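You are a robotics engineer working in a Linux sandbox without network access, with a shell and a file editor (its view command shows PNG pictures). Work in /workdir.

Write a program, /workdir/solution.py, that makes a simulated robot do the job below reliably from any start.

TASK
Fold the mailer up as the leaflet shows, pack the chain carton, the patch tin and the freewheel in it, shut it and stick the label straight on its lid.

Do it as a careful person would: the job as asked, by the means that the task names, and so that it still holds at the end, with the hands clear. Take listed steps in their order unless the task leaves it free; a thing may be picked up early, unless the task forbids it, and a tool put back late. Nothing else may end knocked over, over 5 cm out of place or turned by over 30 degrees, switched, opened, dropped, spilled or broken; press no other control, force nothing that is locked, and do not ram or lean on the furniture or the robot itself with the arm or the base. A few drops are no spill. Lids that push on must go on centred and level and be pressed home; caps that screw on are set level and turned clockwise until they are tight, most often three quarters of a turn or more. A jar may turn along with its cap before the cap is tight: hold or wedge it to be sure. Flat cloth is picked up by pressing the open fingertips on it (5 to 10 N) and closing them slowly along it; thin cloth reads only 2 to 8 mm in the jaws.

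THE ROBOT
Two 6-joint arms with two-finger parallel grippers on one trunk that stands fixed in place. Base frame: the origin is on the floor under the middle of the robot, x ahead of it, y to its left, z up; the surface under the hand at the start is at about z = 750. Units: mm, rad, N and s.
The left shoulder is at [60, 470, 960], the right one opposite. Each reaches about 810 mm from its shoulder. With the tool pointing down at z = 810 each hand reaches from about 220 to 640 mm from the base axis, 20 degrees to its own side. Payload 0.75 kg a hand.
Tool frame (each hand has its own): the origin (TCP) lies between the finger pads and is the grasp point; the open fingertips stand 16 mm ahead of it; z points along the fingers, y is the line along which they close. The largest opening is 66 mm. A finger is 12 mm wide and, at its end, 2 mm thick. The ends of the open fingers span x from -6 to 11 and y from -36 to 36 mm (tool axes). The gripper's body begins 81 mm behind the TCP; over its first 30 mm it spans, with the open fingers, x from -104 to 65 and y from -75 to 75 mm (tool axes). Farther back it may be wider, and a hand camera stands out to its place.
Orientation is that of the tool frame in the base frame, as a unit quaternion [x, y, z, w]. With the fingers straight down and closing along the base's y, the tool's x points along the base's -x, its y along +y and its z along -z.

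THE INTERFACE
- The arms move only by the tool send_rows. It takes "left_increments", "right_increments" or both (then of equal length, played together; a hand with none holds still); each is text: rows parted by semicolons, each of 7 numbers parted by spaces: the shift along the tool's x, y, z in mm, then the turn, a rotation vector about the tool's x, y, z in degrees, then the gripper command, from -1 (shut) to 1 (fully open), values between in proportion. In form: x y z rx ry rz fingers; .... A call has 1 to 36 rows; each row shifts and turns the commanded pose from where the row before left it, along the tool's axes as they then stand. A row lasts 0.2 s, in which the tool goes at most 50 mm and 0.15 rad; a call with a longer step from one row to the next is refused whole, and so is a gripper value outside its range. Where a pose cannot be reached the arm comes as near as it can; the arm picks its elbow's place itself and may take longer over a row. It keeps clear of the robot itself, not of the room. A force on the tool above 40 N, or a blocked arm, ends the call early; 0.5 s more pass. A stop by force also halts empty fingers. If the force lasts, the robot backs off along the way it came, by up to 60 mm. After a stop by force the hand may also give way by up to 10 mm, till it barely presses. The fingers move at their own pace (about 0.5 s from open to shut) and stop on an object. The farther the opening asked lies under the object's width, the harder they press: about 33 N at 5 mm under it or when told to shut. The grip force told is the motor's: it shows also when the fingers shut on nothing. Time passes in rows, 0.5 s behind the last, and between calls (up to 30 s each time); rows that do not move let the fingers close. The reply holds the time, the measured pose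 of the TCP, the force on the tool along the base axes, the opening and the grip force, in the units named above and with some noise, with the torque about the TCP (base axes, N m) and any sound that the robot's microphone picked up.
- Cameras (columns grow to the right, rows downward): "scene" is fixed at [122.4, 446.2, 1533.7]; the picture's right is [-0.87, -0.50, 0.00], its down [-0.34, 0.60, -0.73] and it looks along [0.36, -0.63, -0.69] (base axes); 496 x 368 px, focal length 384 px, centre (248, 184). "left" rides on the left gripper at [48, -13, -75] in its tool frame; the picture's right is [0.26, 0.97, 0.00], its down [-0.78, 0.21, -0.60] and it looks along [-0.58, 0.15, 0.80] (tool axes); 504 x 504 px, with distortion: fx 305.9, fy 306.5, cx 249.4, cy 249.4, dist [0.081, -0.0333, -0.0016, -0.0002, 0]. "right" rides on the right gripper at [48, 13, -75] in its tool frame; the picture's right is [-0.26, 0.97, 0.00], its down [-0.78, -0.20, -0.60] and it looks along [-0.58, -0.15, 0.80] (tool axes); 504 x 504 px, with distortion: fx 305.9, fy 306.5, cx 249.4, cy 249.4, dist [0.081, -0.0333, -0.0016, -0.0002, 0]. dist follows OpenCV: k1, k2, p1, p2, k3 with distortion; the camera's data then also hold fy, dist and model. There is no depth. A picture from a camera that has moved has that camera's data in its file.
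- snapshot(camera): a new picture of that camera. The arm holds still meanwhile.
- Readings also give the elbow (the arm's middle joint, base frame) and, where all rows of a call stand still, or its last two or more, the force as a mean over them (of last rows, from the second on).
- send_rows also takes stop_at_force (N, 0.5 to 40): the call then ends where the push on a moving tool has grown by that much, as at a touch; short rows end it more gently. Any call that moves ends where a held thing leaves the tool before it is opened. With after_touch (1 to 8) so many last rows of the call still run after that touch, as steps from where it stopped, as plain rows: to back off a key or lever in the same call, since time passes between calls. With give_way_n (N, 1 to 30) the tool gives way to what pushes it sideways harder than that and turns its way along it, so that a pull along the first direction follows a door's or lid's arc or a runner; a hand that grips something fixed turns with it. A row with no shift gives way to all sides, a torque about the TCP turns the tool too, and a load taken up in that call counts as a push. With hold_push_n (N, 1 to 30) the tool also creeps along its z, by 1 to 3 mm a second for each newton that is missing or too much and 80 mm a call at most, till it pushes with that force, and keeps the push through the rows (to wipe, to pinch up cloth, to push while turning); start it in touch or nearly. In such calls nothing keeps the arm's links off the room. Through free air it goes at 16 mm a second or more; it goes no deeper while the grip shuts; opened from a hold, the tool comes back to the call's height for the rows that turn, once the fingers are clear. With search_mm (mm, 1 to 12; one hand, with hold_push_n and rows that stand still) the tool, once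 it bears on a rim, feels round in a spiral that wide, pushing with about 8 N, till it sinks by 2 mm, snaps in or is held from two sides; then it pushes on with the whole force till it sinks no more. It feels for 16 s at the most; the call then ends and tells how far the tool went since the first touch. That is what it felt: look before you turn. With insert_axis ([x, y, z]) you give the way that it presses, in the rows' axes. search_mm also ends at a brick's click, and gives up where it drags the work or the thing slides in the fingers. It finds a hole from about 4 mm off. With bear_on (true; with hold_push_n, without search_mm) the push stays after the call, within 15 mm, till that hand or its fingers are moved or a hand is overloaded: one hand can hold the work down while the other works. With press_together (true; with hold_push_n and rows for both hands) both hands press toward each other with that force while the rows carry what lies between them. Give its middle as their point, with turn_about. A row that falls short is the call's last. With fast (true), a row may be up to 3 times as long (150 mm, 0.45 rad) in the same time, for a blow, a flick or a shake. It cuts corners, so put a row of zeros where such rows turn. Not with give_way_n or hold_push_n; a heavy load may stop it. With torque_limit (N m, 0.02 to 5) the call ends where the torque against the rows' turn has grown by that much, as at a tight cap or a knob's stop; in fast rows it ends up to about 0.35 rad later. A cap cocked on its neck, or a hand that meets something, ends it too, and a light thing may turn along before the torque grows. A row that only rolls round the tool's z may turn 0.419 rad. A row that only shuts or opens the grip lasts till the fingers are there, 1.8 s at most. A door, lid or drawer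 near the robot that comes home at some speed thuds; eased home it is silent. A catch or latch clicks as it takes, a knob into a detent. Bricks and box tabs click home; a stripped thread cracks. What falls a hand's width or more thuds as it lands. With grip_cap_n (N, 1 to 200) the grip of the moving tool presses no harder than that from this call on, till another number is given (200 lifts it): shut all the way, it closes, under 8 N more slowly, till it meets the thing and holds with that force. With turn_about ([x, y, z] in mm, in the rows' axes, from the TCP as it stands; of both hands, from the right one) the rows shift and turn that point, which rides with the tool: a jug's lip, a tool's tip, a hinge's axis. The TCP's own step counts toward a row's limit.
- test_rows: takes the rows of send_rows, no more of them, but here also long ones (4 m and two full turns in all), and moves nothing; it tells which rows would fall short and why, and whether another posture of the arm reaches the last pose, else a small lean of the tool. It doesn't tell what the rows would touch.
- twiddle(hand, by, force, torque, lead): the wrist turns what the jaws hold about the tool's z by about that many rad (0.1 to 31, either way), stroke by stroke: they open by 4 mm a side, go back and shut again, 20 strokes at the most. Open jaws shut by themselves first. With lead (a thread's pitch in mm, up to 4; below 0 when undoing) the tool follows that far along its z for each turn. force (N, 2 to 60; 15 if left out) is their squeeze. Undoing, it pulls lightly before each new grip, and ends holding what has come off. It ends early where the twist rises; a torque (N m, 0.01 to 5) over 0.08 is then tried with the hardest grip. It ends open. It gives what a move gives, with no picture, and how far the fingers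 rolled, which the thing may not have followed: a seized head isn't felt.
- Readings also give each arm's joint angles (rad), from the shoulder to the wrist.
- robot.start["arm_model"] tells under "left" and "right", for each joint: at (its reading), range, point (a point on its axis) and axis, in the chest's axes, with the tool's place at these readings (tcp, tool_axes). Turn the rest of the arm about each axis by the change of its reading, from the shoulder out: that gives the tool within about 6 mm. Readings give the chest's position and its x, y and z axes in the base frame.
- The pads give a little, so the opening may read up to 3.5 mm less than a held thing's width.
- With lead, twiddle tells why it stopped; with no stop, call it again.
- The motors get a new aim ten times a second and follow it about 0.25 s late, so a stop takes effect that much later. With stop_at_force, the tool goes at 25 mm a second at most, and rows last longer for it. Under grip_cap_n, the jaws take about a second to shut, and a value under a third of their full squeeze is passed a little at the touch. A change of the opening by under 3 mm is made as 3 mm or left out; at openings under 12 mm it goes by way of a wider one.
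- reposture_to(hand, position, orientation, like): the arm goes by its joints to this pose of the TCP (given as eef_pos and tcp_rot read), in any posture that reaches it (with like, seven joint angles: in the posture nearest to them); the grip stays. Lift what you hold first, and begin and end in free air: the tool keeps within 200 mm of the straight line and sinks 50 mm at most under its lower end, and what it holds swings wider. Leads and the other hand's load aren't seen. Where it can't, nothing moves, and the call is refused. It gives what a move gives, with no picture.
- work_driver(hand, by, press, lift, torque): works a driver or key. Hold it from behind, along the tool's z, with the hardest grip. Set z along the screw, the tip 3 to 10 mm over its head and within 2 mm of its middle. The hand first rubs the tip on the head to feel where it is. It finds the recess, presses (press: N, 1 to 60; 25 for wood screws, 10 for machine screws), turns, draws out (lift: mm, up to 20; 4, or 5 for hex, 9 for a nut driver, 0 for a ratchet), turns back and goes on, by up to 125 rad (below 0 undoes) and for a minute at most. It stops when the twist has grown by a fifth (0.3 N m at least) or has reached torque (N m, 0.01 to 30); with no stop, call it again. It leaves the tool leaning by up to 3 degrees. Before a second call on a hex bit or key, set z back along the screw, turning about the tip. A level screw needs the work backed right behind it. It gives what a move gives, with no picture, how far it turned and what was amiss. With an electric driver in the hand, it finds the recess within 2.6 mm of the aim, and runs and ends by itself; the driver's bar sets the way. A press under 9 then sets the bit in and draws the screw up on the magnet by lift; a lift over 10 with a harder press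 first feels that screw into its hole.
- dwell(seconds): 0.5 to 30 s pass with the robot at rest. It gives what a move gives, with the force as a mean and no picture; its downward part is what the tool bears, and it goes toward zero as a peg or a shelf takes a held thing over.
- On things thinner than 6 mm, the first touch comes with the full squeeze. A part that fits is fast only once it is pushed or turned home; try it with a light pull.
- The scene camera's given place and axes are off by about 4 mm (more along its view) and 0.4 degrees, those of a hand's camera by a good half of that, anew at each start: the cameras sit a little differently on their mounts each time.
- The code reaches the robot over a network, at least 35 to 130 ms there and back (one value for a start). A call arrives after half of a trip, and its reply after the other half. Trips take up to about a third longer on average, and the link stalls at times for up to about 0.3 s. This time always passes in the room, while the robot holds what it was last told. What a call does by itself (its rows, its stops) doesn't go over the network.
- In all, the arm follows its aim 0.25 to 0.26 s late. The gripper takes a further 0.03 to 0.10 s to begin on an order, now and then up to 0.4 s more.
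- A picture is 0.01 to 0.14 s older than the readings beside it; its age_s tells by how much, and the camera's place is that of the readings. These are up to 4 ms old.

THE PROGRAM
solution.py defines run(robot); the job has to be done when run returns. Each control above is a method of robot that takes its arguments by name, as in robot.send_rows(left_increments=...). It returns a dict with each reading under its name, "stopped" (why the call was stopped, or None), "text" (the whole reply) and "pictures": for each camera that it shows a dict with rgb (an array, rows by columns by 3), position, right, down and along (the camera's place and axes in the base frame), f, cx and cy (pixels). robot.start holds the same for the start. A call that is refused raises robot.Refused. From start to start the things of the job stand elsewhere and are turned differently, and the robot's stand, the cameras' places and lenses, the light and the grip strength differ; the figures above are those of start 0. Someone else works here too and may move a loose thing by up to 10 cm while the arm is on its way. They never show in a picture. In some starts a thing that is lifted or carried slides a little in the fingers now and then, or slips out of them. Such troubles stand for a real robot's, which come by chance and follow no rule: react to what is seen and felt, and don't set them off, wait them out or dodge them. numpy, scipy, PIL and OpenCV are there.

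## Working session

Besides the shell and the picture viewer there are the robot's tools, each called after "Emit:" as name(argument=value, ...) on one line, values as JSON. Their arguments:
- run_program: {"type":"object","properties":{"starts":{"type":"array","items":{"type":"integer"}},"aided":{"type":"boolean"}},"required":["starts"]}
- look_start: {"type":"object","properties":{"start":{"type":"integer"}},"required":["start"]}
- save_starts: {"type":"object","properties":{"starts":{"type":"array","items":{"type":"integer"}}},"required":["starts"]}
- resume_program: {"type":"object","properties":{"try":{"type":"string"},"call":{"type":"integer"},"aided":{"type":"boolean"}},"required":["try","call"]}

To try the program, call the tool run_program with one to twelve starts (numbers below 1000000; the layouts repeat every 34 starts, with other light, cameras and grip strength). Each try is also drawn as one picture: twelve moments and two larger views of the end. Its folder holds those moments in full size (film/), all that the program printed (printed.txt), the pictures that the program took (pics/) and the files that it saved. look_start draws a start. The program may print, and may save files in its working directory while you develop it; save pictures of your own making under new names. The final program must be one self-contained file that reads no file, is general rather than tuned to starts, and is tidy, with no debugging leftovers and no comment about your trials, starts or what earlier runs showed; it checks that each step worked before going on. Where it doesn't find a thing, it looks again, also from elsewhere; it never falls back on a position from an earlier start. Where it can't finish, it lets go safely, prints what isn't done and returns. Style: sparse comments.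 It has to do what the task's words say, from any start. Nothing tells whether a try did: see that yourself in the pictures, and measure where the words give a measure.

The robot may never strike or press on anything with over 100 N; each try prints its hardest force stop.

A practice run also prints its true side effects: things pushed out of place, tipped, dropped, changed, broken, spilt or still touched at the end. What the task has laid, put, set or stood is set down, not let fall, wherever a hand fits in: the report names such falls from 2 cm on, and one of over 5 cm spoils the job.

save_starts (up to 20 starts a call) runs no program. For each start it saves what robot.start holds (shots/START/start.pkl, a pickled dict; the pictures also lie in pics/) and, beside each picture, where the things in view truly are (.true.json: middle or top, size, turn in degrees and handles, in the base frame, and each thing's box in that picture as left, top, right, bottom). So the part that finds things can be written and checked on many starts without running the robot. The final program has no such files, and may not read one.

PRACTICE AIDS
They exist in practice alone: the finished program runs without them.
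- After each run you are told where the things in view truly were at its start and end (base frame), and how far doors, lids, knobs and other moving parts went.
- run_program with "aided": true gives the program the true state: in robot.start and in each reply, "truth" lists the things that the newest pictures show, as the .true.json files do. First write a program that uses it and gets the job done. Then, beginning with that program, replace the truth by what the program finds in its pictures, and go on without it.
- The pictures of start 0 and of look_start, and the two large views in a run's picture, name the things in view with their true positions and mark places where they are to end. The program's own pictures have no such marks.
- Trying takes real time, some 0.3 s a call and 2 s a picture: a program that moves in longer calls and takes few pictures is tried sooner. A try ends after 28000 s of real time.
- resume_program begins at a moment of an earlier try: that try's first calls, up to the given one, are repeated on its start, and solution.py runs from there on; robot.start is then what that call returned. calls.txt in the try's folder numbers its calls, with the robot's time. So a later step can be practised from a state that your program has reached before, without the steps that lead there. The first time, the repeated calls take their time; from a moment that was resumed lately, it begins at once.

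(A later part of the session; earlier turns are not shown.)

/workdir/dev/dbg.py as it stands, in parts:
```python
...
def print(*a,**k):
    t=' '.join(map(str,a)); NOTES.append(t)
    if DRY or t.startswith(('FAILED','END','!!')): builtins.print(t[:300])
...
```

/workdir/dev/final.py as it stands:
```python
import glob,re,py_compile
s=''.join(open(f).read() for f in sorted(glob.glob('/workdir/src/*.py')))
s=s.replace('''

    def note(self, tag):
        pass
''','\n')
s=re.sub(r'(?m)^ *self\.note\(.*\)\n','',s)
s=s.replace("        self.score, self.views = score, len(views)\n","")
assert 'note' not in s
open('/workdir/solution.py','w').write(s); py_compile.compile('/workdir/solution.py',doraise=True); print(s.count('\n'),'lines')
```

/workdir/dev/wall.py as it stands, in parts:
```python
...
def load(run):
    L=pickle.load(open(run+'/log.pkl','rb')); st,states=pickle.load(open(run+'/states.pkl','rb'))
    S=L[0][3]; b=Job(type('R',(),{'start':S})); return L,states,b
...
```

```bash
cd /workdir && cut -c1-200 runs/175_start330/notes.txt; python - <<'E'
import pickle
for n,k,a,r in pickle.load(open('runs/175_start330/log.pkl','rb')):
    if r.get('stopped'): print(n,k,list(a),r['stopped'][:120])
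E
```

```text
!! ready True [348.  -25.   -1.6] [353.  -28.5  -1.6] 25.5
!! 225 step (): staged
Trying again: staged.
236 == t677 v4 s0.17 err [-4. -1.  0.] RF+12 RO+11 RI-6 | [354 -37 776 y-90 t26] FW85 LFE90 RBE102 RFE80 RIW12 ROW38 
244 == t722 v2 s0.21 err [-2. -3.  0.] RI-6 | [348 -38 752 y-90 t0] BW26 FW85 LBE82 LFE90 RIW12 
252 == t744 v1 s0.18 err [-1.5 -1.  -0.2] RF+13 RI-6 | [357 -5 751 y-88 t0] BW27 FW85 LBE83 LFE90 RBE102 RFE80 RIW12 ROW40 
254 pinched l [-92.4  81.4  44.1] e[-1.4  1.7  1.8] F[-7 -5  2] w2 [357 -4 751 y-88 t0] BW27 FW85 LBE88 LFE90 RBE102 RFE80 ROW40 
255 turned l [-92.9  42.5  47.1] e[-1.9  0.3  0.8] F[ 8  6 -2] w2 [357 -4 751 y-88 t0] BW73 FW85 LBE88 LFE90 RBE102 RFE80 ROW40 
257 stop l [-94.3  26.3  38.9] e[-3.4 -0.8  0.7] F[ 5  7 10] w2 [356 -3 751 y-87 t0] BW90 FW85 LBE86 LFE90 RBE102 RFE80 ROW40 
258 eased l [-95.5  26.8  39.8] e[-1.1 -2.8 -1.6] F[ 1  1 -2] w2 [355 -3 751 y-87 t0] BW87 FW85 LBE86 LFE90 RBE102 RFE80 ROW40 
259 eased l [-96.2  25.8  39.8] e[-1.9 -3.8 -4.5] F[ 0  0 -4] w2 [355 -2 751 y-86 t0] BW87 FW85 LBE85 LFE90 RBE102 RFE80 ROW40 
260 eased l [-96.7  25.3  40. ] e[-2.3 -4.4 -7.4] F[ 3  0 -5] w2 [355 -2 751 y-86 t0] BW87 FW85 LBE85 LFE90 RBE102 RFE80 ROW40 
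264 == t771 v1 s0.17 err [2.5 4.5 4.6] RI-6 | [356 -2 753 y-86 t1] BW85 FW85 LBE86 LFE90 RIW11 
266 upright r [127.2  -0.1  85.5] e[0.6 1.3 0.3] F[ 6 -6  2] w56 [357 -2 754 y-85 t2] LBE86 LFE90 RBE102 RFE88 RIW15 ROW82 RWT4 
268 stop l [-93.6  31.7  36.6] e[-6.  -2.8 -1.6] F[-4 -3 26] w2 [356 0 751 y-86 t0] LBE89 LFE90 RFE88 RIW15 RLW-4 ROW82 RWT4 
270 curl r [101.6   0.7  72.8] e[-2.8  2.1  4.5] F[12 -7 10] w55 [355 0 751 y-86 t0] LBE88 LFE90 RBE102 RFE95 RIW33 RLW-6 ROW91 RWT26 
271 eased l [-97.7  31.3  37.6] e[-3.7 -2.7 -0.3] F[3 1 3] w2 [354 3 751 y-86 t0] LBE86 LFE90 RBE102 RFE94 RIW30 ROW91 RWT35 
272 curl r [92.9 -0.6 55.2] e[-3.5  0.8  2. ] F[ 7 -3  7] w56 [354 3 751 y-86 t0] LBE86 LFE90 RBE102 RFE94 RIW26 ROW91 RWT91 
273 inside r [90.8  0.  50.3] e[-4.8  1.5  3.1] F[ 4 -5  6] w56 [354 3 751 y-86 t0] LBE86 LFE90 RBE98 RFE92 RIW32 ROW90 RWT94 
275 curl r [87.1  1.9 41.8] e[-2.7  3.6  4.6] F[ 3 -2  5] w53 [354 3 751 y-86 t0] LBE86 LFE90 RBE93 RFE90 RIW43 ROW89 RWT98 
277 squeezed r [82.1 -0.2 26.3] e[-4.9  3.8  7.3] F[-12   8  -2] w17 [352 -1 752 y-85 t0] LBE85 LFE90 RBE90 RFE89 RIW91 ROW89 RWT79 
   tab u74.7 z2.7
278 low r [85.6  2.1 21.6] e[-2.4  6.2  7.6] F[-8  7  0] w8 [355 -1 751 y-84 t0] LBE84 LFE90 RBE90 RFE90 RIW110 ROW90 RWT70 
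   tab u87.0 z2.3
279 low r [87.3 -0.9 11.1] e[-0.7  3.1  1.1] F[-3  0  3] w8 [355 -3 752 y-83 t0] LBE83 LFE90 RBE90 RFE90 RIW109 ROW90 RWT71 
   tab u87.0 z2.2
282 push r [86.8 -0.3 28.1] e[-1.2  3.7 10.1] F[ 2 -2 26] w9 [359 -2 752 y-82 t0] LBE82 LFE90 RBE90 RFE90 RIW99 ROW90 RWT81 
   tab u86.9 z1.1
285 push r [93.9 -1.  65.9] e[0. 0. 0.] F[ 5 -4  3] w9 [359 1 751 y-82 t0] LBE83 LFE90 RBE91 RFE91 RIW98 ROW90 RWT81 stops so far: 1, the hardest at 40 N stopped in row 10 (right hand): the force on t
   tab u85.8 z1.0
293 == t846 v1 s0.23 err [-0.9  1.  -0.2]  | [361 -1 751 y-81 t0] BW89 FW88 LFE90 RBE90 RFE90 RIW99 RWT82 stops so far: 1, the hardest at 40 N
!! rolled {1: True, -1: False} [361 -1 751 y-81 t0] BW89 FW88 LFE90 RBE90 RFE90 RIW99 RWT82
END 293 846.6 [361 -1 751 y-81 t0] BW89 FW88 LFE90 RBE90 RFE90 RIW99 RWT82
285 send_rows ['right_increments'] stopped in row 10 (right hand): the force on the tool passed its limit at 40 N (the readings are from after the stop); t
```

```bash
cd /workdir && python dev/final.py && python dev/unused.py && awk 'length>120' solution.py | wc -l && cp solution.py tmp/solution_176.py && rm -rf src_176 && cp -r src src_176
```

```text
2235 lines
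clash set() dups ['__init__'] ['Failed', 'OutOfReach', 'Arm', 'Place', 'View', 'Bot', 'Edges', 'Folder', 'Closer', 'Packer', 'Labeller', 'Job']
global dups []
0
```

Emit:
run_program(starts=[387,388,389,390,391,392,393,394,395,396,397,398])

```text
start 387: the program ran to its end; ended at 1310 s after 466 calls; force stops 0; side effects: none; picture: runs/176_start387/film.png
truly, at the start (base frame, mm): mailer middle [328.0, -123.0, 751.0], turned -129.0 degrees; chain carton middle [601.0, 176.0, 759.0], turned 9.0 degrees; mailer inside top [331.0, -125.0, 753.0], turned -129.0 degrees; patch tin middle [479.0, 222.0, 758.0], turned -48.0 degrees; freewheel middle [565.0, 57.0, 758.0], turned 53.0 degrees; label middle [590.0, -471.0, 825.0], turned -57.0 degrees; mailer back wall middle [396.0, -178.0, 751.0], turned to -0.0 degrees (shut 90.0, open 0.0); mailer right back ear middle [323.0, -266.0, 751.0], turned to 0.0 degrees (shut 90.0, open 0.0); mailer lid middle [463.0, -233.0, 751.0], turned to -0.0 degrees (shut 90.0, open 0.0); mailer right outer wall middle [249.0, -220.0, 751.0], turned to -0.0 degrees (shut 90.0, open 0.0); mailer right lid wing middle [397.0, -315.0, 751.0], turned to 0.0 degrees (shut 90.0, open 0.0); mailer right wall top middle [227.0, -247.0, 751.0], turned to 0.0 degrees (shut 90.0, open 0.0); mailer right inner wall middle [206.0, -273.0, 751.0], turned to 0.0 degrees (shut 90.0, open 0.0); mailer left back ear middle [468.0, -88.0, 751.0], turned to 0.0 degrees (shut 90.0, open 0.0); mailer front wall middle [260.0, -67.0, 751.0], turned to 0.0 degrees (shut 90.0, open 0.0); mailer right front ear middle [188.0, -157.0, 751.0], turned to -0.0 degrees (shut 90.0, open 0.0)
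truly, at the end (base frame, mm): label middle [384.0, -49.0, 814.0], turned -89.0 degrees; mailer right wall top middle [380.0, -120.0, 815.0], turned to 81.6 degrees (shut 90.0, open 0.0); mailer right outer wall middle [380.0, -123.0, 783.0], turned to 89.6 degrees (shut 90.0, open 0.0); mailer right lid wing middle [382.0, -112.0, 789.0], turned to 89.0 degrees (shut 90.0, open 0.0); mailer right inner wall middle [380.0, -116.0, 785.0], turned to 97.7 degrees (shut 90.0, open 0.0); mailer left wall top middle [382.0, 61.0, 814.0], turned to 90.4 degrees (shut 90.0, open 0.0); mailer left outer wall middle [382.0, 64.0, 783.0], turned to 89.6 degrees (shut 90.0, open 0.0); mailer left inner wall middle [382.0, 57.0, 783.0], turned to 88.9 degrees (shut 90.0, open 0.0); mailer left lid wing middle [383.0, 49.0, 789.0], turned to 98.8 degrees (shut 90.0, open 0.0); mailer lid middle [382.0, -29.0, 812.0], turned to 91.5 degrees (shut 90.0, open 0.0); mailer front wall middle [324.0, -29.0, 783.0], turned to 89.4 degrees (shut 90.0, open 0.0); mailer tuck flap middle [327.0, -29.0, 782.0], turned to 88.1 degrees (shut 90.0, open 0.0); mailer back wall middle [437.0, -30.0, 783.0], turned to 90.9 degrees (shut 90.0, open 0.0); label feeder middle [623.0, -449.0, 787.0], turned -57.0 degrees; mailer leaflet middle [775.0, -116.0, 883.0], turned -87.0 degrees
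truly, parts that move: mailer back wall turns from 90 (shut) to 0 (open) degrees: -0 at the start, -0.1 to 91.2 on the way, 90.9 at the end; mailer right back ear turns from 90 (shut) to 0 (open) degrees: 0 at the start, -0.1 to 172 on the way, 89.5 at the end; mailer lid turns from 90 (shut) to 0 (open) degrees: -0 at the start, -31.3 to 91.5 on the way, 91.5 at the end; mailer right outer wall turns from 90 (shut) to 0 (open) degrees: -0 at the start, -0.1 to 91 on the way, 89.6 at the end; mailer right lid wing turns from 90 (shut) to 0 (open) degrees: 0 at the start, -5 to 102.6 on the way, 89 at the end; mailer right wall top turns from 90 (shut) to 0 (open) degrees: 0 at the start, -0.6 to 98 on the way, 81.6 at the end; mailer right inner wall turns from 90 (shut) to 0 (open) degrees: 0 at the start, 0 to 110.3 on the way, 97.7 at the end; mailer left back ear turns from 90 (shut) to 0 (open) degrees: 0 at the start, 0 to 172 on the way, 89.5 at the end
The mailer is folded, packed, shut and labelled.

start 388: the program ran to its end; ended at 1336 s after 479 calls; force stops 0; side effects: none; picture: runs/176_start388/film.png
truly, at the start (base frame, mm): mailer middle [365.0, -140.0, 751.0], turned -114.0 degrees; chain carton middle [435.0, 270.0, 759.0], turned 95.0 degrees; mailer inside top [369.0, -142.0, 753.0], turned -114.0 degrees; patch tin middle [612.0, 241.0, 758.0], turned -144.0 degrees; freewheel middle [547.0, 115.0, 758.0], turned -117.0 degrees; label middle [473.0, -450.0, 825.0], turned -87.0 degrees; mailer back wall middle [446.0, -176.0, 751.0], turned to -0.0 degrees (shut 90.0, open 0.0); mailer right outer wall middle [315.0, -255.0, 751.0], turned to -0.0 degrees (shut 90.0, open 0.0); mailer right back ear middle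 [398.0, -280.0, 751.0], turned to 0.0 degrees (shut 90.0, open 0.0); mailer front wall middle [285.0, -105.0, 751.0], turned to 0.0 degrees (shut 90.0, open 0.0); mailer right wall top middle [301.0, -287.0, 751.0], turned to 0.0 degrees (shut 90.0, open 0.0); mailer right front ear middle [239.0, -211.0, 751.0], turned to -0.0 degrees (shut 90.0, open 0.0); mailer lid middle [525.0, -210.0, 751.0], turned to -0.0 degrees (shut 90.0, open 0.0); mailer right inner wall middle [287.0, -318.0, 751.0], turned to 0.0 degrees (shut 90.0, open 0.0); mailer right lid wing middle [483.0, -307.0, 751.0], turned to 0.0 degrees (shut 90.0, open 0.0); mailer left back ear middle [490.0, -70.0, 751.0], turned to 0.0 degrees (shut 90.0, open 0.0)
truly, at the end (base frame, mm): label middle [389.0, -49.0, 814.0], turned -91.0 degrees; mailer right wall top middle [380.0, -115.0, 815.0], turned to 82.9 degrees (shut 90.0, open 0.0); mailer right outer wall middle [380.0, -118.0, 783.0], turned to 89.6 degrees (shut 90.0, open 0.0); mailer right lid wing middle [381.0, -107.0, 789.0], turned to 89.0 degrees (shut 90.0, open 0.0); mailer right inner wall middle [380.0, -111.0, 784.0], turned to 96.5 degrees (shut 90.0, open 0.0); mailer left wall top middle [382.0, 65.0, 815.0], turned to 81.4 degrees (shut 90.0, open 0.0); mailer left outer wall middle [382.0, 69.0, 783.0], turned to 89.6 degrees (shut 90.0, open 0.0); mailer left inner wall middle [382.0, 62.0, 785.0], turned to 97.9 degrees (shut 90.0, open 0.0); mailer lid middle [382.0, -25.0, 812.0], turned to 91.5 degrees (shut 90.0, open 0.0); mailer front wall middle [324.0, -24.0, 783.0], turned to 89.4 degrees (shut 90.0, open 0.0); mailer tuck flap middle [327.0, -24.0, 782.0], turned to 88.1 degrees (shut 90.0, open 0.0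); label feeder middle [516.0, -447.0, 787.0], turned -87.0 degrees; mailer back wall middle [437.0, -26.0, 783.0], turned to 90.9 degrees (shut 90.0, open 0.0)
truly, parts that move: mailer back wall turns from 90 (shut) to 0 (open) degrees: -0 at the start, -0.1 to 91.2 on the way, 90.9 at the end; mailer right outer wall turns from 90 (shut) to 0 (open) degrees: -0 at the start, -0.1 to 91 on the way, 89.6 at the end; mailer right back ear turns from 90 (shut) to 0 (open) degrees: 0 at the start, -0.1 to 172 on the way, 89.5 at the end; mailer front wall turns from 90 (shut) to 0 (open) degrees: 0 at the start, -0.1 to 149.2 on the way, 89.4 at the end; mailer right wall top turns from 90 (shut) to 0 (open) degrees: 0 at the start, -0.9 to 98.1 on the way, 82.9 at the end; mailer right front ear turns from 90 (shut) to 0 (open) degrees: -0 at the start, -37.4 to 154.3 on the way, 89.5 at the end; mailer lid turns from 90 (shut) to 0 (open) degrees: -0 at the start, -31 to 91.5 on the way, 91.5 at the end; mailer right inner wall turns from 90 (shut) to 0 (open) degrees: 0 at the start, 0 to 110.9 on the way, 96.5 at the end
The mailer is folded, packed, shut and labelled.

start 389: the program ran to its end; ended at 1334 s after 468 calls; force stops 0; side effects: none; picture: runs/176_start389/film.png
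truly, at the start (base frame, mm): mailer middle [304.0, -133.0, 751.0], turned -104.0 degrees; chain carton middle [595.0, 63.0, 759.0], turned 169.0 degrees; mailer inside top [307.0, -134.0, 753.0], turned -104.0 degrees; patch tin middle [485.0, 295.0, 758.0], turned -116.0 degrees; freewheel middle [313.0, 210.0, 758.0], turned 98.0 degrees; label middle [529.0, -491.0, 825.0], turned -122.0 degrees; mailer left inner wall middle [351.0, 56.0, 751.0], turned to 0.0 degrees (shut 90.0, open 0.0); mailer left front ear middle [248.0, 0.0, 751.0], turned to -0.0 degrees (shut 90.0, open 0.0); mailer left wall top middle [343.0, 22.0, 751.0], turned to 0.0 degrees (shut 90.0, open 0.0); mailer left outer wall middle [334.0, -11.0, 751.0], turned to -0.0 degrees (shut 90.0, open 0.0); mailer right back ear middle [359.0, -265.0, 751.0], turned to 0.0 degrees (shut 90.0, open 0.0); mailer right outer wall middle [273.0, -254.0, 751.0], turned to -0.0 degrees (shut 90.0, open 0.0); mailer right wall top middle [264.0, -288.0, 751.0], turned to 0.0 degrees (shut 90.0, open 0.0); mailer back wall middle [389.0, -154.0, 751.0], turned to -0.0 degrees (shut 90.0, open 0.0); mailer right lid wing middle [447.0, -278.0, 751.0], turned to 0.0 degrees (shut 90.0, open 0.0); mailer right inner wall middle [256.0, -321.0, 751.0], turned to 0.0 degrees (shut 90.0, open 0.0)
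truly, at the end (base frame, mm): label middle [388.0, -36.0, 814.0], turned -89.0 degrees; mailer right wall top middle [384.0, -110.0, 815.0], turned to 84.7 degrees (shut 90.0, open 0.0); mailer right outer wall middle [384.0, -113.0, 783.0], turned to 89.6 degrees (shut 90.0, open 0.0); mailer right lid wing middle [385.0, -102.0, 789.0], turned to 89.0 degrees (shut 90.0, open 0.0); mailer right inner wall middle [384.0, -106.0, 784.0], turned to 94.6 degrees (shut 90.0, open 0.0); mailer left wall top middle [383.0, 71.0, 815.0], turned to 87.7 degrees (shut 90.0, open 0.0); mailer left outer wall middle [383.0, 74.0, 783.0], turned to 89.6 degrees (shut 90.0, open 0.0); mailer left inner wall middle [383.0, 67.0, 784.0], turned to 91.7 degrees (shut 90.0, open 0.0); mailer left lid wing middle [384.0, 60.0, 789.0], turned to 95.4 degrees (shut 90.0, open 0.0); mailer lid middle [384.0, -20.0, 812.0], turned to 91.5 degrees (shut 90.0, open 0.0); mailer front wall middle [326.0, -20.0, 783.0], turned to 89.4 degrees (shut 90.0, open 0.0); mailer tuck flap middle [330.0, -20.0, 782.0], turned to 88.1 degrees (shut 90.0, open 0.0); mailer back wall middle [439.0, -19.0, 783.0], turned to 90.9 degrees (shut 90.0, open 0.0); label feeder middle [564.0, -513.0, 787.0], turned -122.0 degrees
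truly, parts that move: mailer left inner wall turns from 90 (shut) to 0 (open) degrees: 0 at the start, 0 to 111.3 on the way, 91.7 at the end; mailer left front ear turns from 90 (shut) to 0 (open) degrees: -0 at the start, -55.5 to 150.7 on the way, 89.5 at the end; mailer left wall top turns from 90 (shut) to 0 (open) degrees: 0 at the start, -0.1 to 99.5 on the way, 87.7 at the end; mailer left outer wall turns from 90 (shut) to 0 (open) degrees: -0 at the start, -0 to 90.4 on the way, 89.6 at the end; mailer right back ear turns from 90 (shut) to 0 (open) degrees: 0 at the start, -0.1 to 172 on the way, 89.7 at the end; mailer right outer wall turns from 90 (shut) to 0 (open) degrees: -0 at the start, -0 to 91 on the way, 89.6 at the end; mailer right wall top turns from 90 (shut) to 0 (open) degrees: 0 at the start, -0.7 to 98.2 on the way, 84.7 at the end; mailer back wall turns from 90 (shut) to 0 (open) degrees: -0 at the start, -0.1 to 91.2 on the way, 90.9 at the end
The mailer is folded, packed, shut and labelled.

start 390: the program ran to its end; ended at 1354 s after 494 calls; force stops 0; side effects: none; picture: runs/176_start390/film.png
truly, at the start (base frame, mm): mailer middle [342.0, -100.0, 751.0], turned -97.0 degrees; chain carton middle [569.0, 207.0, 759.0], turned 75.0 degrees; mailer inside top [345.0, -101.0, 753.0], turned -97.0 degrees; patch tin middle [524.0, 91.0, 758.0], turned -10.0 degrees; freewheel middle [446.0, 192.0, 758.0], turned -119.0 degrees; label middle [512.0, -478.0, 825.0], turned -55.0 degrees; mailer right back ear middle [413.0, -226.0, 751.0], turned to 0.0 degrees (shut 90.0, open 0.0); mailer left inner wall middle [366.0, 92.0, 751.0], turned to 0.0 degrees (shut 90.0, open 0.0); mailer left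 wall top middle [362.0, 58.0, 751.0], turned to 0.0 degrees (shut 90.0, open 0.0); mailer right wall top middle [321.0, -259.0, 751.0], turned to 0.0 degrees (shut 90.0, open 0.0); mailer right outer wall middle [325.0, -224.0, 751.0], turned to -0.0 degrees (shut 90.0, open 0.0); mailer right inner wall middle [317.0, -293.0, 751.0], turned to 0.0 degrees (shut 90.0, open 0.0); mailer left outer wall middle [358.0, 23.0, 751.0], turned to -0.0 degrees (shut 90.0, open 0.0); mailer right lid wing middle [501.0, -227.0, 751.0], turned to 0.0 degrees (shut 90.0, open 0.0); mailer left front ear middle [270.0, 25.0, 751.0], turned to -0.0 degrees (shut 90.0, open 0.0); mailer back wall middle [429.0, -112.0, 751.0], turned to -0.0 degrees (shut 90.0, open 0.0)
truly, at the end (base frame, mm): label middle [384.0, -48.0, 814.0], turned -91.0 degrees; mailer right wall top middle [378.0, -117.0, 815.0], turned to 85.3 degrees (shut 90.0, open 0.0); mailer right outer wall middle [378.0, -120.0, 783.0], turned to 89.6 degrees (shut 90.0, open 0.0); mailer right lid wing middle [379.0, -109.0, 789.0], turned to 89.0 degrees (shut 90.0, open 0.0); mailer right inner wall middle [378.0, -113.0, 784.0], turned to 94.1 degrees (shut 90.0, open 0.0); mailer left wall top middle [380.0, 63.0, 815.0], turned to 89.9 degrees (shut 90.0, open 0.0); mailer left outer wall middle [380.0, 67.0, 783.0], turned to 89.6 degrees (shut 90.0, open 0.0); mailer left inner wall middle [380.0, 60.0, 784.0], turned to 89.5 degrees (shut 90.0, open 0.0); mailer left lid wing middle [381.0, 53.0, 789.0], turned to 95.7 degrees (shut 90.0, open 0.0); mailer lid middle [380.0, -27.0, 812.0], turned to 91.5 degrees (shut 90.0, open 0.0); mailer front wall middle [322.0, -26.0, 783.0], turned to 89.4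 degrees (shut 90.0, open 0.0); mailer tuck flap middle [326.0, -26.0, 782.0], turned to 88.1 degrees (shut 90.0, open 0.0); mailer back wall middle [435.0, -28.0, 783.0], turned to 90.9 degrees (shut 90.0, open 0.0); label feeder middle [545.0, -455.0, 787.0], turned -55.0 degrees
truly, parts that move: mailer right back ear turns from 90 (shut) to 0 (open) degrees: 0 at the start, -0.1 to 170.8 on the way, 89.5 at the end; mailer left inner wall turns from 90 (shut) to 0 (open) degrees: 0 at the start, 0 to 110.3 on the way, 89.5 at the end; mailer left wall top turns from 90 (shut) to 0 (open) degrees: 0 at the start, -0.1 to 98.2 on the way, 89.9 at the end; mailer right wall top turns from 90 (shut) to 0 (open) degrees: 0 at the start, -1 to 98.2 on the way, 85.3 at the end; mailer right outer wall turns from 90 (shut) to 0 (open) degrees: -0 at the start, -0.1 to 90.6 on the way, 89.6 at the end; mailer right inner wall turns from 90 (shut) to 0 (open) degrees: 0 at the start, 0 to 111.5 on the way, 94.1 at the end; mailer left outer wall turns from 90 (shut) to 0 (open) degrees: -0 at the start, -0 to 90.4 on the way, 89.6 at the end; mailer right lid wing turns from 90 (shut) to 0 (open) degrees: 0 at the start, -4.8 to 99.6 on the way, 89 at the end
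Trying again: the freewheel has slipped out.
The mailer is folded, packed, shut and labelled.

start 391: the program ran to its end; ended at 1334 s after 483 calls; force stops 0; side effects: none; picture: runs/176_start391/film.png
truly, at the start (base frame, mm): mailer middle [291.0, -48.0, 751.0], turned -115.0 degrees; chain carton middle [549.0, 97.0, 759.0], turned 9.0 degrees; mailer inside top [295.0, -49.0, 753.0], turned -115.0 degrees; patch tin middle [357.0, 296.0, 758.0], turned -8.0 degrees; freewheel middle [243.0, 158.0, 758.0], turned -178.0 degrees; label middle [442.0, -330.0, 825.0], turned -123.0 degrees; mailer right outer wall middle [239.0, -161.0, 751.0], turned to -0.0 degrees (shut 90.0, open 0.0); mailer left inner wall middle [373.0, 128.0, 751.0], turned to 0.0 degrees (shut 90.0, open 0.0); mailer left wall top middle [359.0, 97.0, 751.0], turned to 0.0 degrees (shut 90.0, open 0.0); mailer left front ear middle [261.0, 93.0, 751.0], turned to -0.0 degrees (shut 90.0, open 0.0); mailer right wall top middle [224.0, -193.0, 751.0], turned to 0.0 degrees (shut 90.0, open 0.0); mailer left outer wall middle [344.0, 66.0, 751.0], turned to -0.0 degrees (shut 90.0, open 0.0); mailer right back ear middle [321.0, -188.0, 751.0], turned to 0.0 degrees (shut 90.0, open 0.0); mailer right front ear middle [164.0, -115.0, 751.0], turned to -0.0 degrees (shut 90.0, open 0.0); mailer back wall middle [371.0, -85.0, 751.0], turned to -0.0 degrees (shut 90.0, open 0.0); mailer right inner wall middle [209.0, -224.0, 751.0], turned to 0.0 degrees (shut 90.0, open 0.0)
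truly, at the end (base frame, mm): mailer middle [380.0, -24.0, 751.0], turned -91.0 degrees; label middle [381.0, -42.0, 814.0], turned -90.0 degrees; mailer right wall top middle [379.0, -114.0, 815.0], turned to 87.1 degrees (shut 90.0, open 0.0); mailer right outer wall middle [379.0, -117.0, 783.0], turned to 89.6 degrees (shut 90.0, open 0.0); mailer right lid wing middle [380.0, -106.0, 789.0], turned to 89.0 degrees (shut 90.0, open 0.0); mailer right inner wall middle [379.0, -110.0, 784.0], turned to 92.2 degrees (shut 90.0, open 0.0); label feeder middle [476.0, -352.0, 787.0], turned -123.0 degrees; mailer left wall top middle [380.0, 66.0, 815.0], turned to 82.3 degrees (shut 90.0, open 0.0); mailer left outer wall middle [380.0, 70.0, 783.0], turned to 89.6 degrees (shut 90.0, open 0.0); mailer left inner wall middle [380.0, 63.0, 784.0], turned to 97.0 degrees (shut 90.0, open 0.0); mailer lid middle [380.0, -24.0, 812.0], turned to 91.5 degrees (shut 90.0, open 0.0); mailer front wall middle [323.0, -23.0, 783.0], turned to 89.4 degrees (shut 90.0, open 0.0); mailer tuck flap middle [326.0, -23.0, 782.0], turned to 88.1 degrees (shut 90.0, open 0.0); mailer back wall middle [435.0, -24.0, 783.0], turned to 90.9 degrees (shut 90.0, open 0.0); mailer leaflet middle [709.0, -179.0, 883.0], turned -96.0 degrees
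truly, parts that move: mailer right outer wall turns from 90 (shut) to 0 (open) degrees: -0 at the start, -0 to 91 on the way, 89.6 at the end; mailer left inner wall turns from 90 (shut) to 0 (open) degrees: 0 at the start, -0.1 to 110.8 on the way, 97 at the end; mailer left wall top turns from 90 (shut) to 0 (open) degrees: 0 at the start, -0.1 to 99.4 on the way, 82.3 at the end; mailer left front ear turns from 90 (shut) to 0 (open) degrees: -0 at the start, -48.1 to 154.3 on the way, 89.5 at the end; mailer right wall top turns from 90 (shut) to 0 (open) degrees: 0 at the start, 0 to 99 on the way, 87.1 at the end; mailer left outer wall turns from 90 (shut) to 0 (open) degrees: -0 at the start, -0 to 90.4 on the way, 89.6 at the end; mailer right back ear turns from 90 (shut) to 0 (open) degrees: 0 at the start, -0.1 to 172 on the way, 89.5 at the end; mailer right front ear turns from 90 (shut) to 0 (open) degrees: -0 at the start, -46.8 to 152.8 on the way, 89.5 at the end
The mailer is folded, packed, shut and labelled.

start 392: the program ran to its end; ended at 1358 s after 496 calls; force stops 0; side effects: none; picture: runs/176_start392/film.png
truly, at the start (base frame, mm): mailer middle [361.0, -159.0, 751.0], turned -96.0 degrees; chain carton middle [495.0, 85.0, 759.0], turned -65.0 degrees; mailer inside top [365.0, -160.0, 753.0], turned -96.0 degrees; patch tin middle [388.0, 229.0, 758.0], turned 87.0 degrees; freewheel middle [301.0, 275.0, 758.0], turned 52.0 degrees; label middle [474.0, -525.0, 825.0], turned -80.0 degrees; mailer left inner wall middle [382.0, 34.0, 751.0], turned to 0.0 degrees (shut 90.0, open 0.0); mailer left wall top middle [378.0, 0.0, 751.0], turned to 0.0 degrees (shut 90.0, open 0.0); mailer left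 outer wall middle [375.0, -35.0, 751.0], turned to -0.0 degrees (shut 90.0, open 0.0); mailer left front ear middle [287.0, -35.0, 751.0], turned to -0.0 degrees (shut 90.0, open 0.0); mailer right outer wall middle [347.0, -284.0, 751.0], turned to -0.0 degrees (shut 90.0, open 0.0); mailer right wall top middle [343.0, -318.0, 751.0], turned to 0.0 degrees (shut 90.0, open 0.0); mailer right back ear middle [434.0, -283.0, 751.0], turned to 0.0 degrees (shut 90.0, open 0.0); mailer right front ear middle [262.0, -264.0, 751.0], turned to -0.0 degrees (shut 90.0, open 0.0); mailer back wall middle [449.0, -169.0, 751.0], turned to -0.0 degrees (shut 90.0, open 0.0); mailer front wall middle [274.0, -150.0, 751.0], turned to 0.0 degrees (shut 90.0, open 0.0)
truly, at the end (base frame, mm): label middle [391.0, -43.0, 814.0], turned -84.0 degrees; mailer right wall top middle [394.0, -117.0, 815.0], turned to 87.9 degrees (shut 90.0, open 0.0); mailer right outer wall middle [394.0, -120.0, 783.0], turned to 89.6 degrees (shut 90.0, open 0.0); mailer right lid wing middle [394.0, -109.0, 789.0], turned to 89.0 degrees (shut 90.0, open 0.0); mailer right inner wall middle [394.0, -113.0, 784.0], turned to 91.5 degrees (shut 90.0, open 0.0); mailer left wall top middle [378.0, 63.0, 814.0], turned to 93.5 degrees (shut 90.0, open 0.0); mailer left outer wall middle [377.0, 66.0, 783.0], turned to 89.6 degrees (shut 90.0, open 0.0); mailer left inner wall middle [378.0, 59.0, 783.0], turned to 85.8 degrees (shut 90.0, open 0.0); mailer left lid wing middle [380.0, 52.0, 789.0], turned to 97.7 degrees (shut 90.0, open 0.0); mailer lid middle [386.0, -27.0, 812.0], turned to 91.5 degrees (shut 90.0, open 0.0); mailer front wall middle [329.0, -32.0, 783.0], turned to 89.4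 degrees (shut 90.0, open 0.0); mailer tuck flap middle [332.0, -32.0, 782.0], turned to 88.1 degrees (shut 90.0, open 0.0); mailer back wall middle [442.0, -22.0, 783.0], turned to 90.9 degrees (shut 90.0, open 0.0); label feeder middle [515.0, -519.0, 787.0], turned -80.0 degrees; mailer leaflet middle [751.0, -228.0, 883.0], turned -92.0 degrees
truly, parts that move: mailer left inner wall turns from 90 (shut) to 0 (open) degrees: 0 at the start, 0 to 111 on the way, 85.8 at the end; mailer left wall top turns from 90 (shut) to 0 (open) degrees: 0 at the start, -0.1 to 98.3 on the way, 93.5 at the end; mailer left outer wall turns from 90 (shut) to 0 (open) degrees: -0 at the start, -0 to 90.4 on the way, 89.6 at the end; mailer left front ear turns from 90 (shut) to 0 (open) degrees: -0 at the start, -51.9 to 151.7 on the way, 89.5 at the end; mailer right outer wall turns from 90 (shut) to 0 (open) degrees: -0 at the start, -0.1 to 91 on the way, 89.6 at the end; mailer right wall top turns from 90 (shut) to 0 (open) degrees: 0 at the start, -0.9 to 98.4 on the way, 87.9 at the end; mailer right back ear turns from 90 (shut) to 0 (open) degrees: 0 at the start, -0.1 to 172 on the way, 89.5 at the end; mailer right front ear turns from 90 (shut) to 0 (open) degrees: -0 at the start, -50.7 to 151.6 on the way, 89.5 at the end
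The mailer is folded, packed, shut and labelled.

start 393: the program ran to its end; ended at 1363 s after 497 calls; force stops 1, the hardest at 40 N; side effects: none; picture: runs/176_start393/film.png
truly, at the start (base frame, mm): mailer middle [372.0, -137.0, 751.0], turned -95.0 degrees; chain carton middle [560.0, 206.0, 759.0], turned 68.0 degrees; mailer inside top [376.0, -137.0, 753.0], turned -95.0 degrees; patch tin middle [429.0, 210.0, 758.0], turned 79.0 degrees; freewheel middle [348.0, 291.0, 758.0], turned 173.0 degrees; mailer front wall middle [284.0, -129.0, 751.0], turned to 0.0 degrees (shut 90.0, open 0.0); mailer left inner wall middle [390.0, 56.0, 751.0], turned to 0.0 degrees (shut 90.0, open 0.0); mailer left wall top middle [387.0, 22.0, 751.0], turned to 0.0 degrees (shut 90.0, open 0.0); mailer right front ear middle [275.0, -243.0, 751.0], turned to -0.0 degrees (shut 90.0, open 0.0); mailer right outer wall middle [360.0, -261.0, 751.0], turned to -0.0 degrees (shut 90.0, open 0.0); mailer left front ear middle [296.0, -14.0, 751.0], turned to -0.0 degrees (shut 90.0, open 0.0); mailer left outer wall middle [383.0, -13.0, 751.0], turned to -0.0 degrees (shut 90.0, open 0.0); mailer back wall middle [460.0, -145.0, 751.0], turned to -0.0 degrees (shut 90.0, open 0.0); mailer right wall top middle [357.0, -296.0, 751.0], turned to 0.0 degrees (shut 90.0, open 0.0); mailer right back ear middle [447.0, -260.0, 751.0], turned to 0.0 degrees (shut 90.0, open 0.0); mailer right inner wall middle [354.0, -330.0, 751.0], turned to 0.0 degrees (shut 90.0, open 0.0)
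truly, at the end (base frame, mm): mailer middle [381.0, -29.0, 751.0], turned -90.0 degrees; label middle [382.0, -50.0, 814.0], turned -91.0 degrees; mailer right wall top middle [380.0, -119.0, 814.0], turned to 93.3 degrees (shut 90.0, open 0.0); mailer right outer wall middle [380.0, -123.0, 783.0], turned to 89.6 degrees (shut 90.0, open 0.0); mailer right lid wing middle [382.0, -111.0, 789.0], turned to 89.0 degrees (shut 90.0, open 0.0); mailer right inner wall middle [380.0, -115.0, 783.0], turned to 86.0 degrees (shut 90.0, open 0.0); mailer left wall top middle [381.0, 61.0, 814.0], turned to 93.4 degrees (shut 90.0, open 0.0); mailer left outer wall middle [381.0, 65.0, 783.0], turned to 89.6 degrees (shut 90.0, open 0.0); mailer left inner wall middle [381.0, 57.0, 783.0], turned to 85.9 degrees (shut 90.0, open 0.0); mailer left lid wing middle [382.0, 50.0, 789.0], turned to 97.3 degrees (shut 90.0, open 0.0); mailer lid middle [381.0, -29.0, 812.0], turned to 91.5 degrees (shut 90.0, open 0.0); mailer front wall middle [324.0, -29.0, 783.0], turned to 89.4 degrees (shut 90.0, open 0.0); mailer tuck flap middle [327.0, -29.0, 782.0], turned to 88.1 degrees (shut 90.0, open 0.0); mailer back wall middle [437.0, -29.0, 783.0], turned to 90.9 degrees (shut 90.0, open 0.0); label feeder middle [522.0, -508.0, 787.0], turned -111.0 degrees
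truly, parts that move: mailer front wall turns from 90 (shut) to 0 (open) degrees: 0 at the start, -0.1 to 150.5 on the way, 89.4 at the end; mailer left inner wall turns from 90 (shut) to 0 (open) degrees: 0 at the start, 0 to 108.5 on the way, 85.9 at the end; mailer left wall top turns from 90 (shut) to 0 (open) degrees: 0 at the start, -0.1 to 99.5 on the way, 93.4 at the end; mailer right front ear turns from 90 (shut) to 0 (open) degrees: -0 at the start, -42.8 to 155.8 on the way, 89.5 at the end; mailer right outer wall turns from 90 (shut) to 0 (open) degrees: -0 at the start, -0 to 91 on the way, 89.6 at the end; mailer left front ear turns from 90 (shut) to 0 (open) degrees: -0 at the start, -45.5 to 151.9 on the way, 89.5 at the end; mailer left outer wall turns from 90 (shut) to 0 (open) degrees: -0 at the start, -0.1 to 90.4 on the way, 89.6 at the end; mailer back wall turns from 90 (shut) to 0 (open) degrees: -0 at the start, -0.1 to 92.3 on the way, 90.9 at the end
Trying again: the patch tin is no longer where it was.
The mailer is folded, packed, shut and labelled.

start 394: the program ran to its end; ended at 743 s after 301 calls; force stops 0; side effects: none; picture: runs/176_start394/film.png
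truly, at the start (base frame, mm): mailer middle [296.0, -173.0, 751.0], turned -96.0 degrees; chain carton middle [317.0, 125.0, 759.0], turned 59.0 degrees; mailer inside top [300.0, -174.0, 753.0], turned -96.0 degrees; patch tin middle [429.0, 145.0, 758.0], turned 95.0 degrees; freewheel middle [351.0, 249.0, 758.0], turned -139.0 degrees; label middle [453.0, -518.0, 825.0], turned -126.0 degrees; mailer left inner wall middle [318.0, 19.0, 751.0], turned to 0.0 degrees (shut 90.0, open 0.0); mailer left wall top middle [314.0, -15.0, 751.0], turned to 0.0 degrees (shut 90.0, open 0.0); mailer left outer wall middle [310.0, -49.0, 751.0], turned to -0.0 degrees (shut 90.0, open 0.0); mailer right lid wing middle [458.0, -298.0, 751.0], turned to 0.0 degrees (shut 90.0, open 0.0); mailer left front ear middle [223.0, -50.0, 751.0], turned to -0.0 degrees (shut 90.0, open 0.0); mailer right back ear middle [370.0, -297.0, 751.0], turned to 0.0 degrees (shut 90.0, open 0.0); label feeder middle [486.0, -541.0, 787.0], turned -126.0 degrees; mailer left back ear middle [395.0, -69.0, 751.0], turned to 0.0 degrees (shut 90.0, open 0.0); mailer right inner wall middle [275.0, -366.0, 751.0], turned to 0.0 degrees (shut 90.0, open 0.0); mailer right wall top middle [279.0, -332.0, 751.0], turned to 0.0 degrees (shut 90.0, open 0.0)
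truly, at the end (base frame, mm): mailer middle [296.0, -173.0, 751.0], turned -96.0 degrees; chain carton middle [490.0, 288.0, 759.0], turned 0.0 degrees; mailer inside top [300.0, -174.0, 753.0], turned -96.0 degrees; patch tin middle [381.0, 297.0, 758.0], turned -179.0 degrees; freewheel middle [603.0, 279.0, 758.0], turned -132.0 degrees; label middle [453.0, -518.0, 825.0], turned -126.0 degrees; mailer right back ear middle [370.0, -297.0, 751.0], turned to 0.0 degrees (shut 90.0, open 0.0); mailer back wall middle [384.0, -183.0, 751.0], turned to -0.0 degrees (shut 90.0, open 0.0); mailer right outer wall middle [283.0, -298.0, 751.0], turned to -0.0 degrees (shut 90.0, open 0.0); mailer right lid wing middle [458.0, -298.0, 751.0], turned to 0.0 degrees (shut 90.0, open 0.0); mailer lid middle [470.0, -193.0, 751.0], turned to -0.0 degrees (shut 90.0, open 0.0); mailer right inner wall middle [275.0, -366.0, 751.0], turned to 0.0 degrees (shut 90.0, open 0.0); mailer front wall middle [209.0, -164.0, 751.0], turned to 0.0 degrees (shut 90.0, open 0.0); mailer left back ear middle [395.0, -69.0, 751.0], turned to 0.0 degrees (shut 90.0, open 0.0); mailer tuck flap middle [552.0, -202.0, 751.0], turned to -0.0 degrees (shut 90.0, open 0.0); mailer left lid wing middle [482.0, -88.0, 751.0], turned to 0.0 degrees (shut 90.0, open 0.0)
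truly, parts that move: mailer left inner wall turns from 90 (shut) to 0 (open) degrees: 0 at the start, 0 to 0 on the way, 0 at the end; mailer left wall top turns from 90 (shut) to 0 (open) degrees: 0 at the start, 0 to 0 on the way, 0 at the end; mailer left outer wall turns from 90 (shut) to 0 (open) degrees: -0 at the start, -0 to -0 on the way, -0 at the end; mailer right lid wing turns from 90 (shut) to 0 (open) degrees: 0 at the start, 0 to 0 on the way, 0 at the end; mailer left front ear turns from 90 (shut) to 0 (open) degrees: -0 at the start, -0 to -0 on the way, -0 at the end; mailer right back ear turns from 90 (shut) to 0 (open) degrees: 0 at the start, 0 to 0 on the way, 0 at the end; mailer left back ear turns from 90 (shut) to 0 (open) degrees: 0 at the start, 0 to 0 on the way, 0 at the end; mailer right inner wall turns from 90 (shut) to 0 (open) degrees: 0 at the start, 0 to 0 on the way, 0 at the end
Trying again: the freewheel is not to be seen.
Trying again: the freewheel is not to be seen.
Trying again: the freewheel is not to be seen.
Trying again: the freewheel is not to be seen.
Trying again: the freewheel is not to be seen.
Stopped, as the freewheel is not to be seen. Not done: the mailer is not folded, not packed, not shut, not labelled.

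start 395: the program ran to its end; ended at 1451 s after 524 calls; force stops 0; side effects: none; picture: runs/176_start395/film.png
truly, at the start (base frame, mm): mailer middle [295.0, -206.0, 751.0], turned -83.0 degrees; chain carton middle [517.0, 212.0, 759.0], turned 82.0 degrees; mailer inside top [299.0, -206.0, 753.0], turned -83.0 degrees; patch tin middle [420.0, 121.0, 758.0], turned 140.0 degrees; freewheel middle [347.0, 224.0, 758.0], turned -48.0 degrees; label middle [374.0, -526.0, 825.0], turned -119.0 degrees; mailer right back ear middle [395.0, -310.0, 751.0], turned to 0.0 degrees (shut 90.0, open 0.0); mailer right lid wing middle [481.0, -290.0, 751.0], turned to 0.0 degrees (shut 90.0, open 0.0); mailer back wall middle [382.0, -196.0, 751.0], turned to -0.0 degrees (shut 90.0, open 0.0); mailer right outer wall middle [310.0, -330.0, 751.0], turned to -0.0 degrees (shut 90.0, open 0.0); mailer right wall top middle [314.0, -365.0, 751.0], turned to 0.0 degrees (shut 90.0, open 0.0); mailer lid middle [468.0, -185.0, 751.0], turned to -0.0 degrees (shut 90.0, open 0.0); mailer right inner wall middle [318.0, -399.0, 751.0], turned to 0.0 degrees (shut 90.0, open 0.0); mailer right front ear middle [223.0, -331.0, 751.0], turned to -0.0 degrees (shut 90.0, open 0.0); mailer tuck flap middle [550.0, -175.0, 751.0], turned to -0.0 degrees (shut 90.0, open 0.0); mailer left inner wall middle [272.0, -14.0, 751.0], turned to 0.0 degrees (shut 90.0, open 0.0)
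truly, at the end (base frame, mm): label middle [386.0, -43.0, 814.0], turned -87.0 degrees; mailer right wall top middle [385.0, -117.0, 815.0], turned to 85.9 degrees (shut 90.0, open 0.0); mailer right outer wall middle [385.0, -120.0, 783.0], turned to 89.6 degrees (shut 90.0, open 0.0); mailer right lid wing middle [386.0, -109.0, 789.0], turned to 89.0 degrees (shut 90.0, open 0.0); mailer right inner wall middle [385.0, -113.0, 784.0], turned to 93.4 degrees (shut 90.0, open 0.0); mailer left wall top middle [379.0, 64.0, 815.0], turned to 83.4 degrees (shut 90.0, open 0.0); mailer left outer wall middle [379.0, 67.0, 783.0], turned to 89.6 degrees (shut 90.0, open 0.0); mailer left inner wall middle [380.0, 60.0, 784.0], turned to 95.9 degrees (shut 90.0, open 0.0); mailer left lid wing middle [381.0, 53.0, 789.0], turned to 95.7 degrees (shut 90.0, open 0.0); mailer lid middle [383.0, -26.0, 812.0], turned to 91.5 degrees (shut 90.0, open 0.0); mailer front wall middle [326.0, -28.0, 783.0], turned to 89.4 degrees (shut 90.0, open 0.0); mailer tuck flap middle [329.0, -28.0, 782.0], turned to 88.1 degrees (shut 90.0, open 0.0); mailer back wall middle [438.0, -25.0, 783.0], turned to 90.9 degrees (shut 90.0, open 0.0); label feeder middle [409.0, -546.0, 787.0], turned -119.0 degrees; mailer leaflet middle [776.0, -233.0, 883.0], turned -87.0 degrees
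truly, parts that move: mailer right back ear turns from 90 (shut) to 0 (open) degrees: 0 at the start, -0.1 to 172 on the way, 89.5 at the end; mailer right lid wing turns from 90 (shut) to 0 (open) degrees: 0 at the start, -4.6 to 108.1 on the way, 89 at the end; mailer back wall turns from 90 (shut) to 0 (open) degrees: -0 at the start, -0.1 to 92.4 on the way, 90.9 at the end; mailer right outer wall turns from 90 (shut) to 0 (open) degrees: -0 at the start, -0.1 to 91 on the way, 89.6 at the end; mailer right wall top turns from 90 (shut) to 0 (open) degrees: 0 at the start, -0.9 to 98.3 on the way, 85.9 at the end; mailer lid turns from 90 (shut) to 0 (open) degrees: -0 at the start, -30 to 91.5 on the way, 91.5 at the end; mailer right inner wall turns from 90 (shut) to 0 (open) degrees: 0 at the start, 0 to 109.6 on the way, 93.4 at the end; mailer right front ear turns from 90 (shut) to 0 (open) degrees: -0 at the start, -45.5 to 152.3 on the way, 89.5 at the end
Trying again: the patch tin is no longer where it was.
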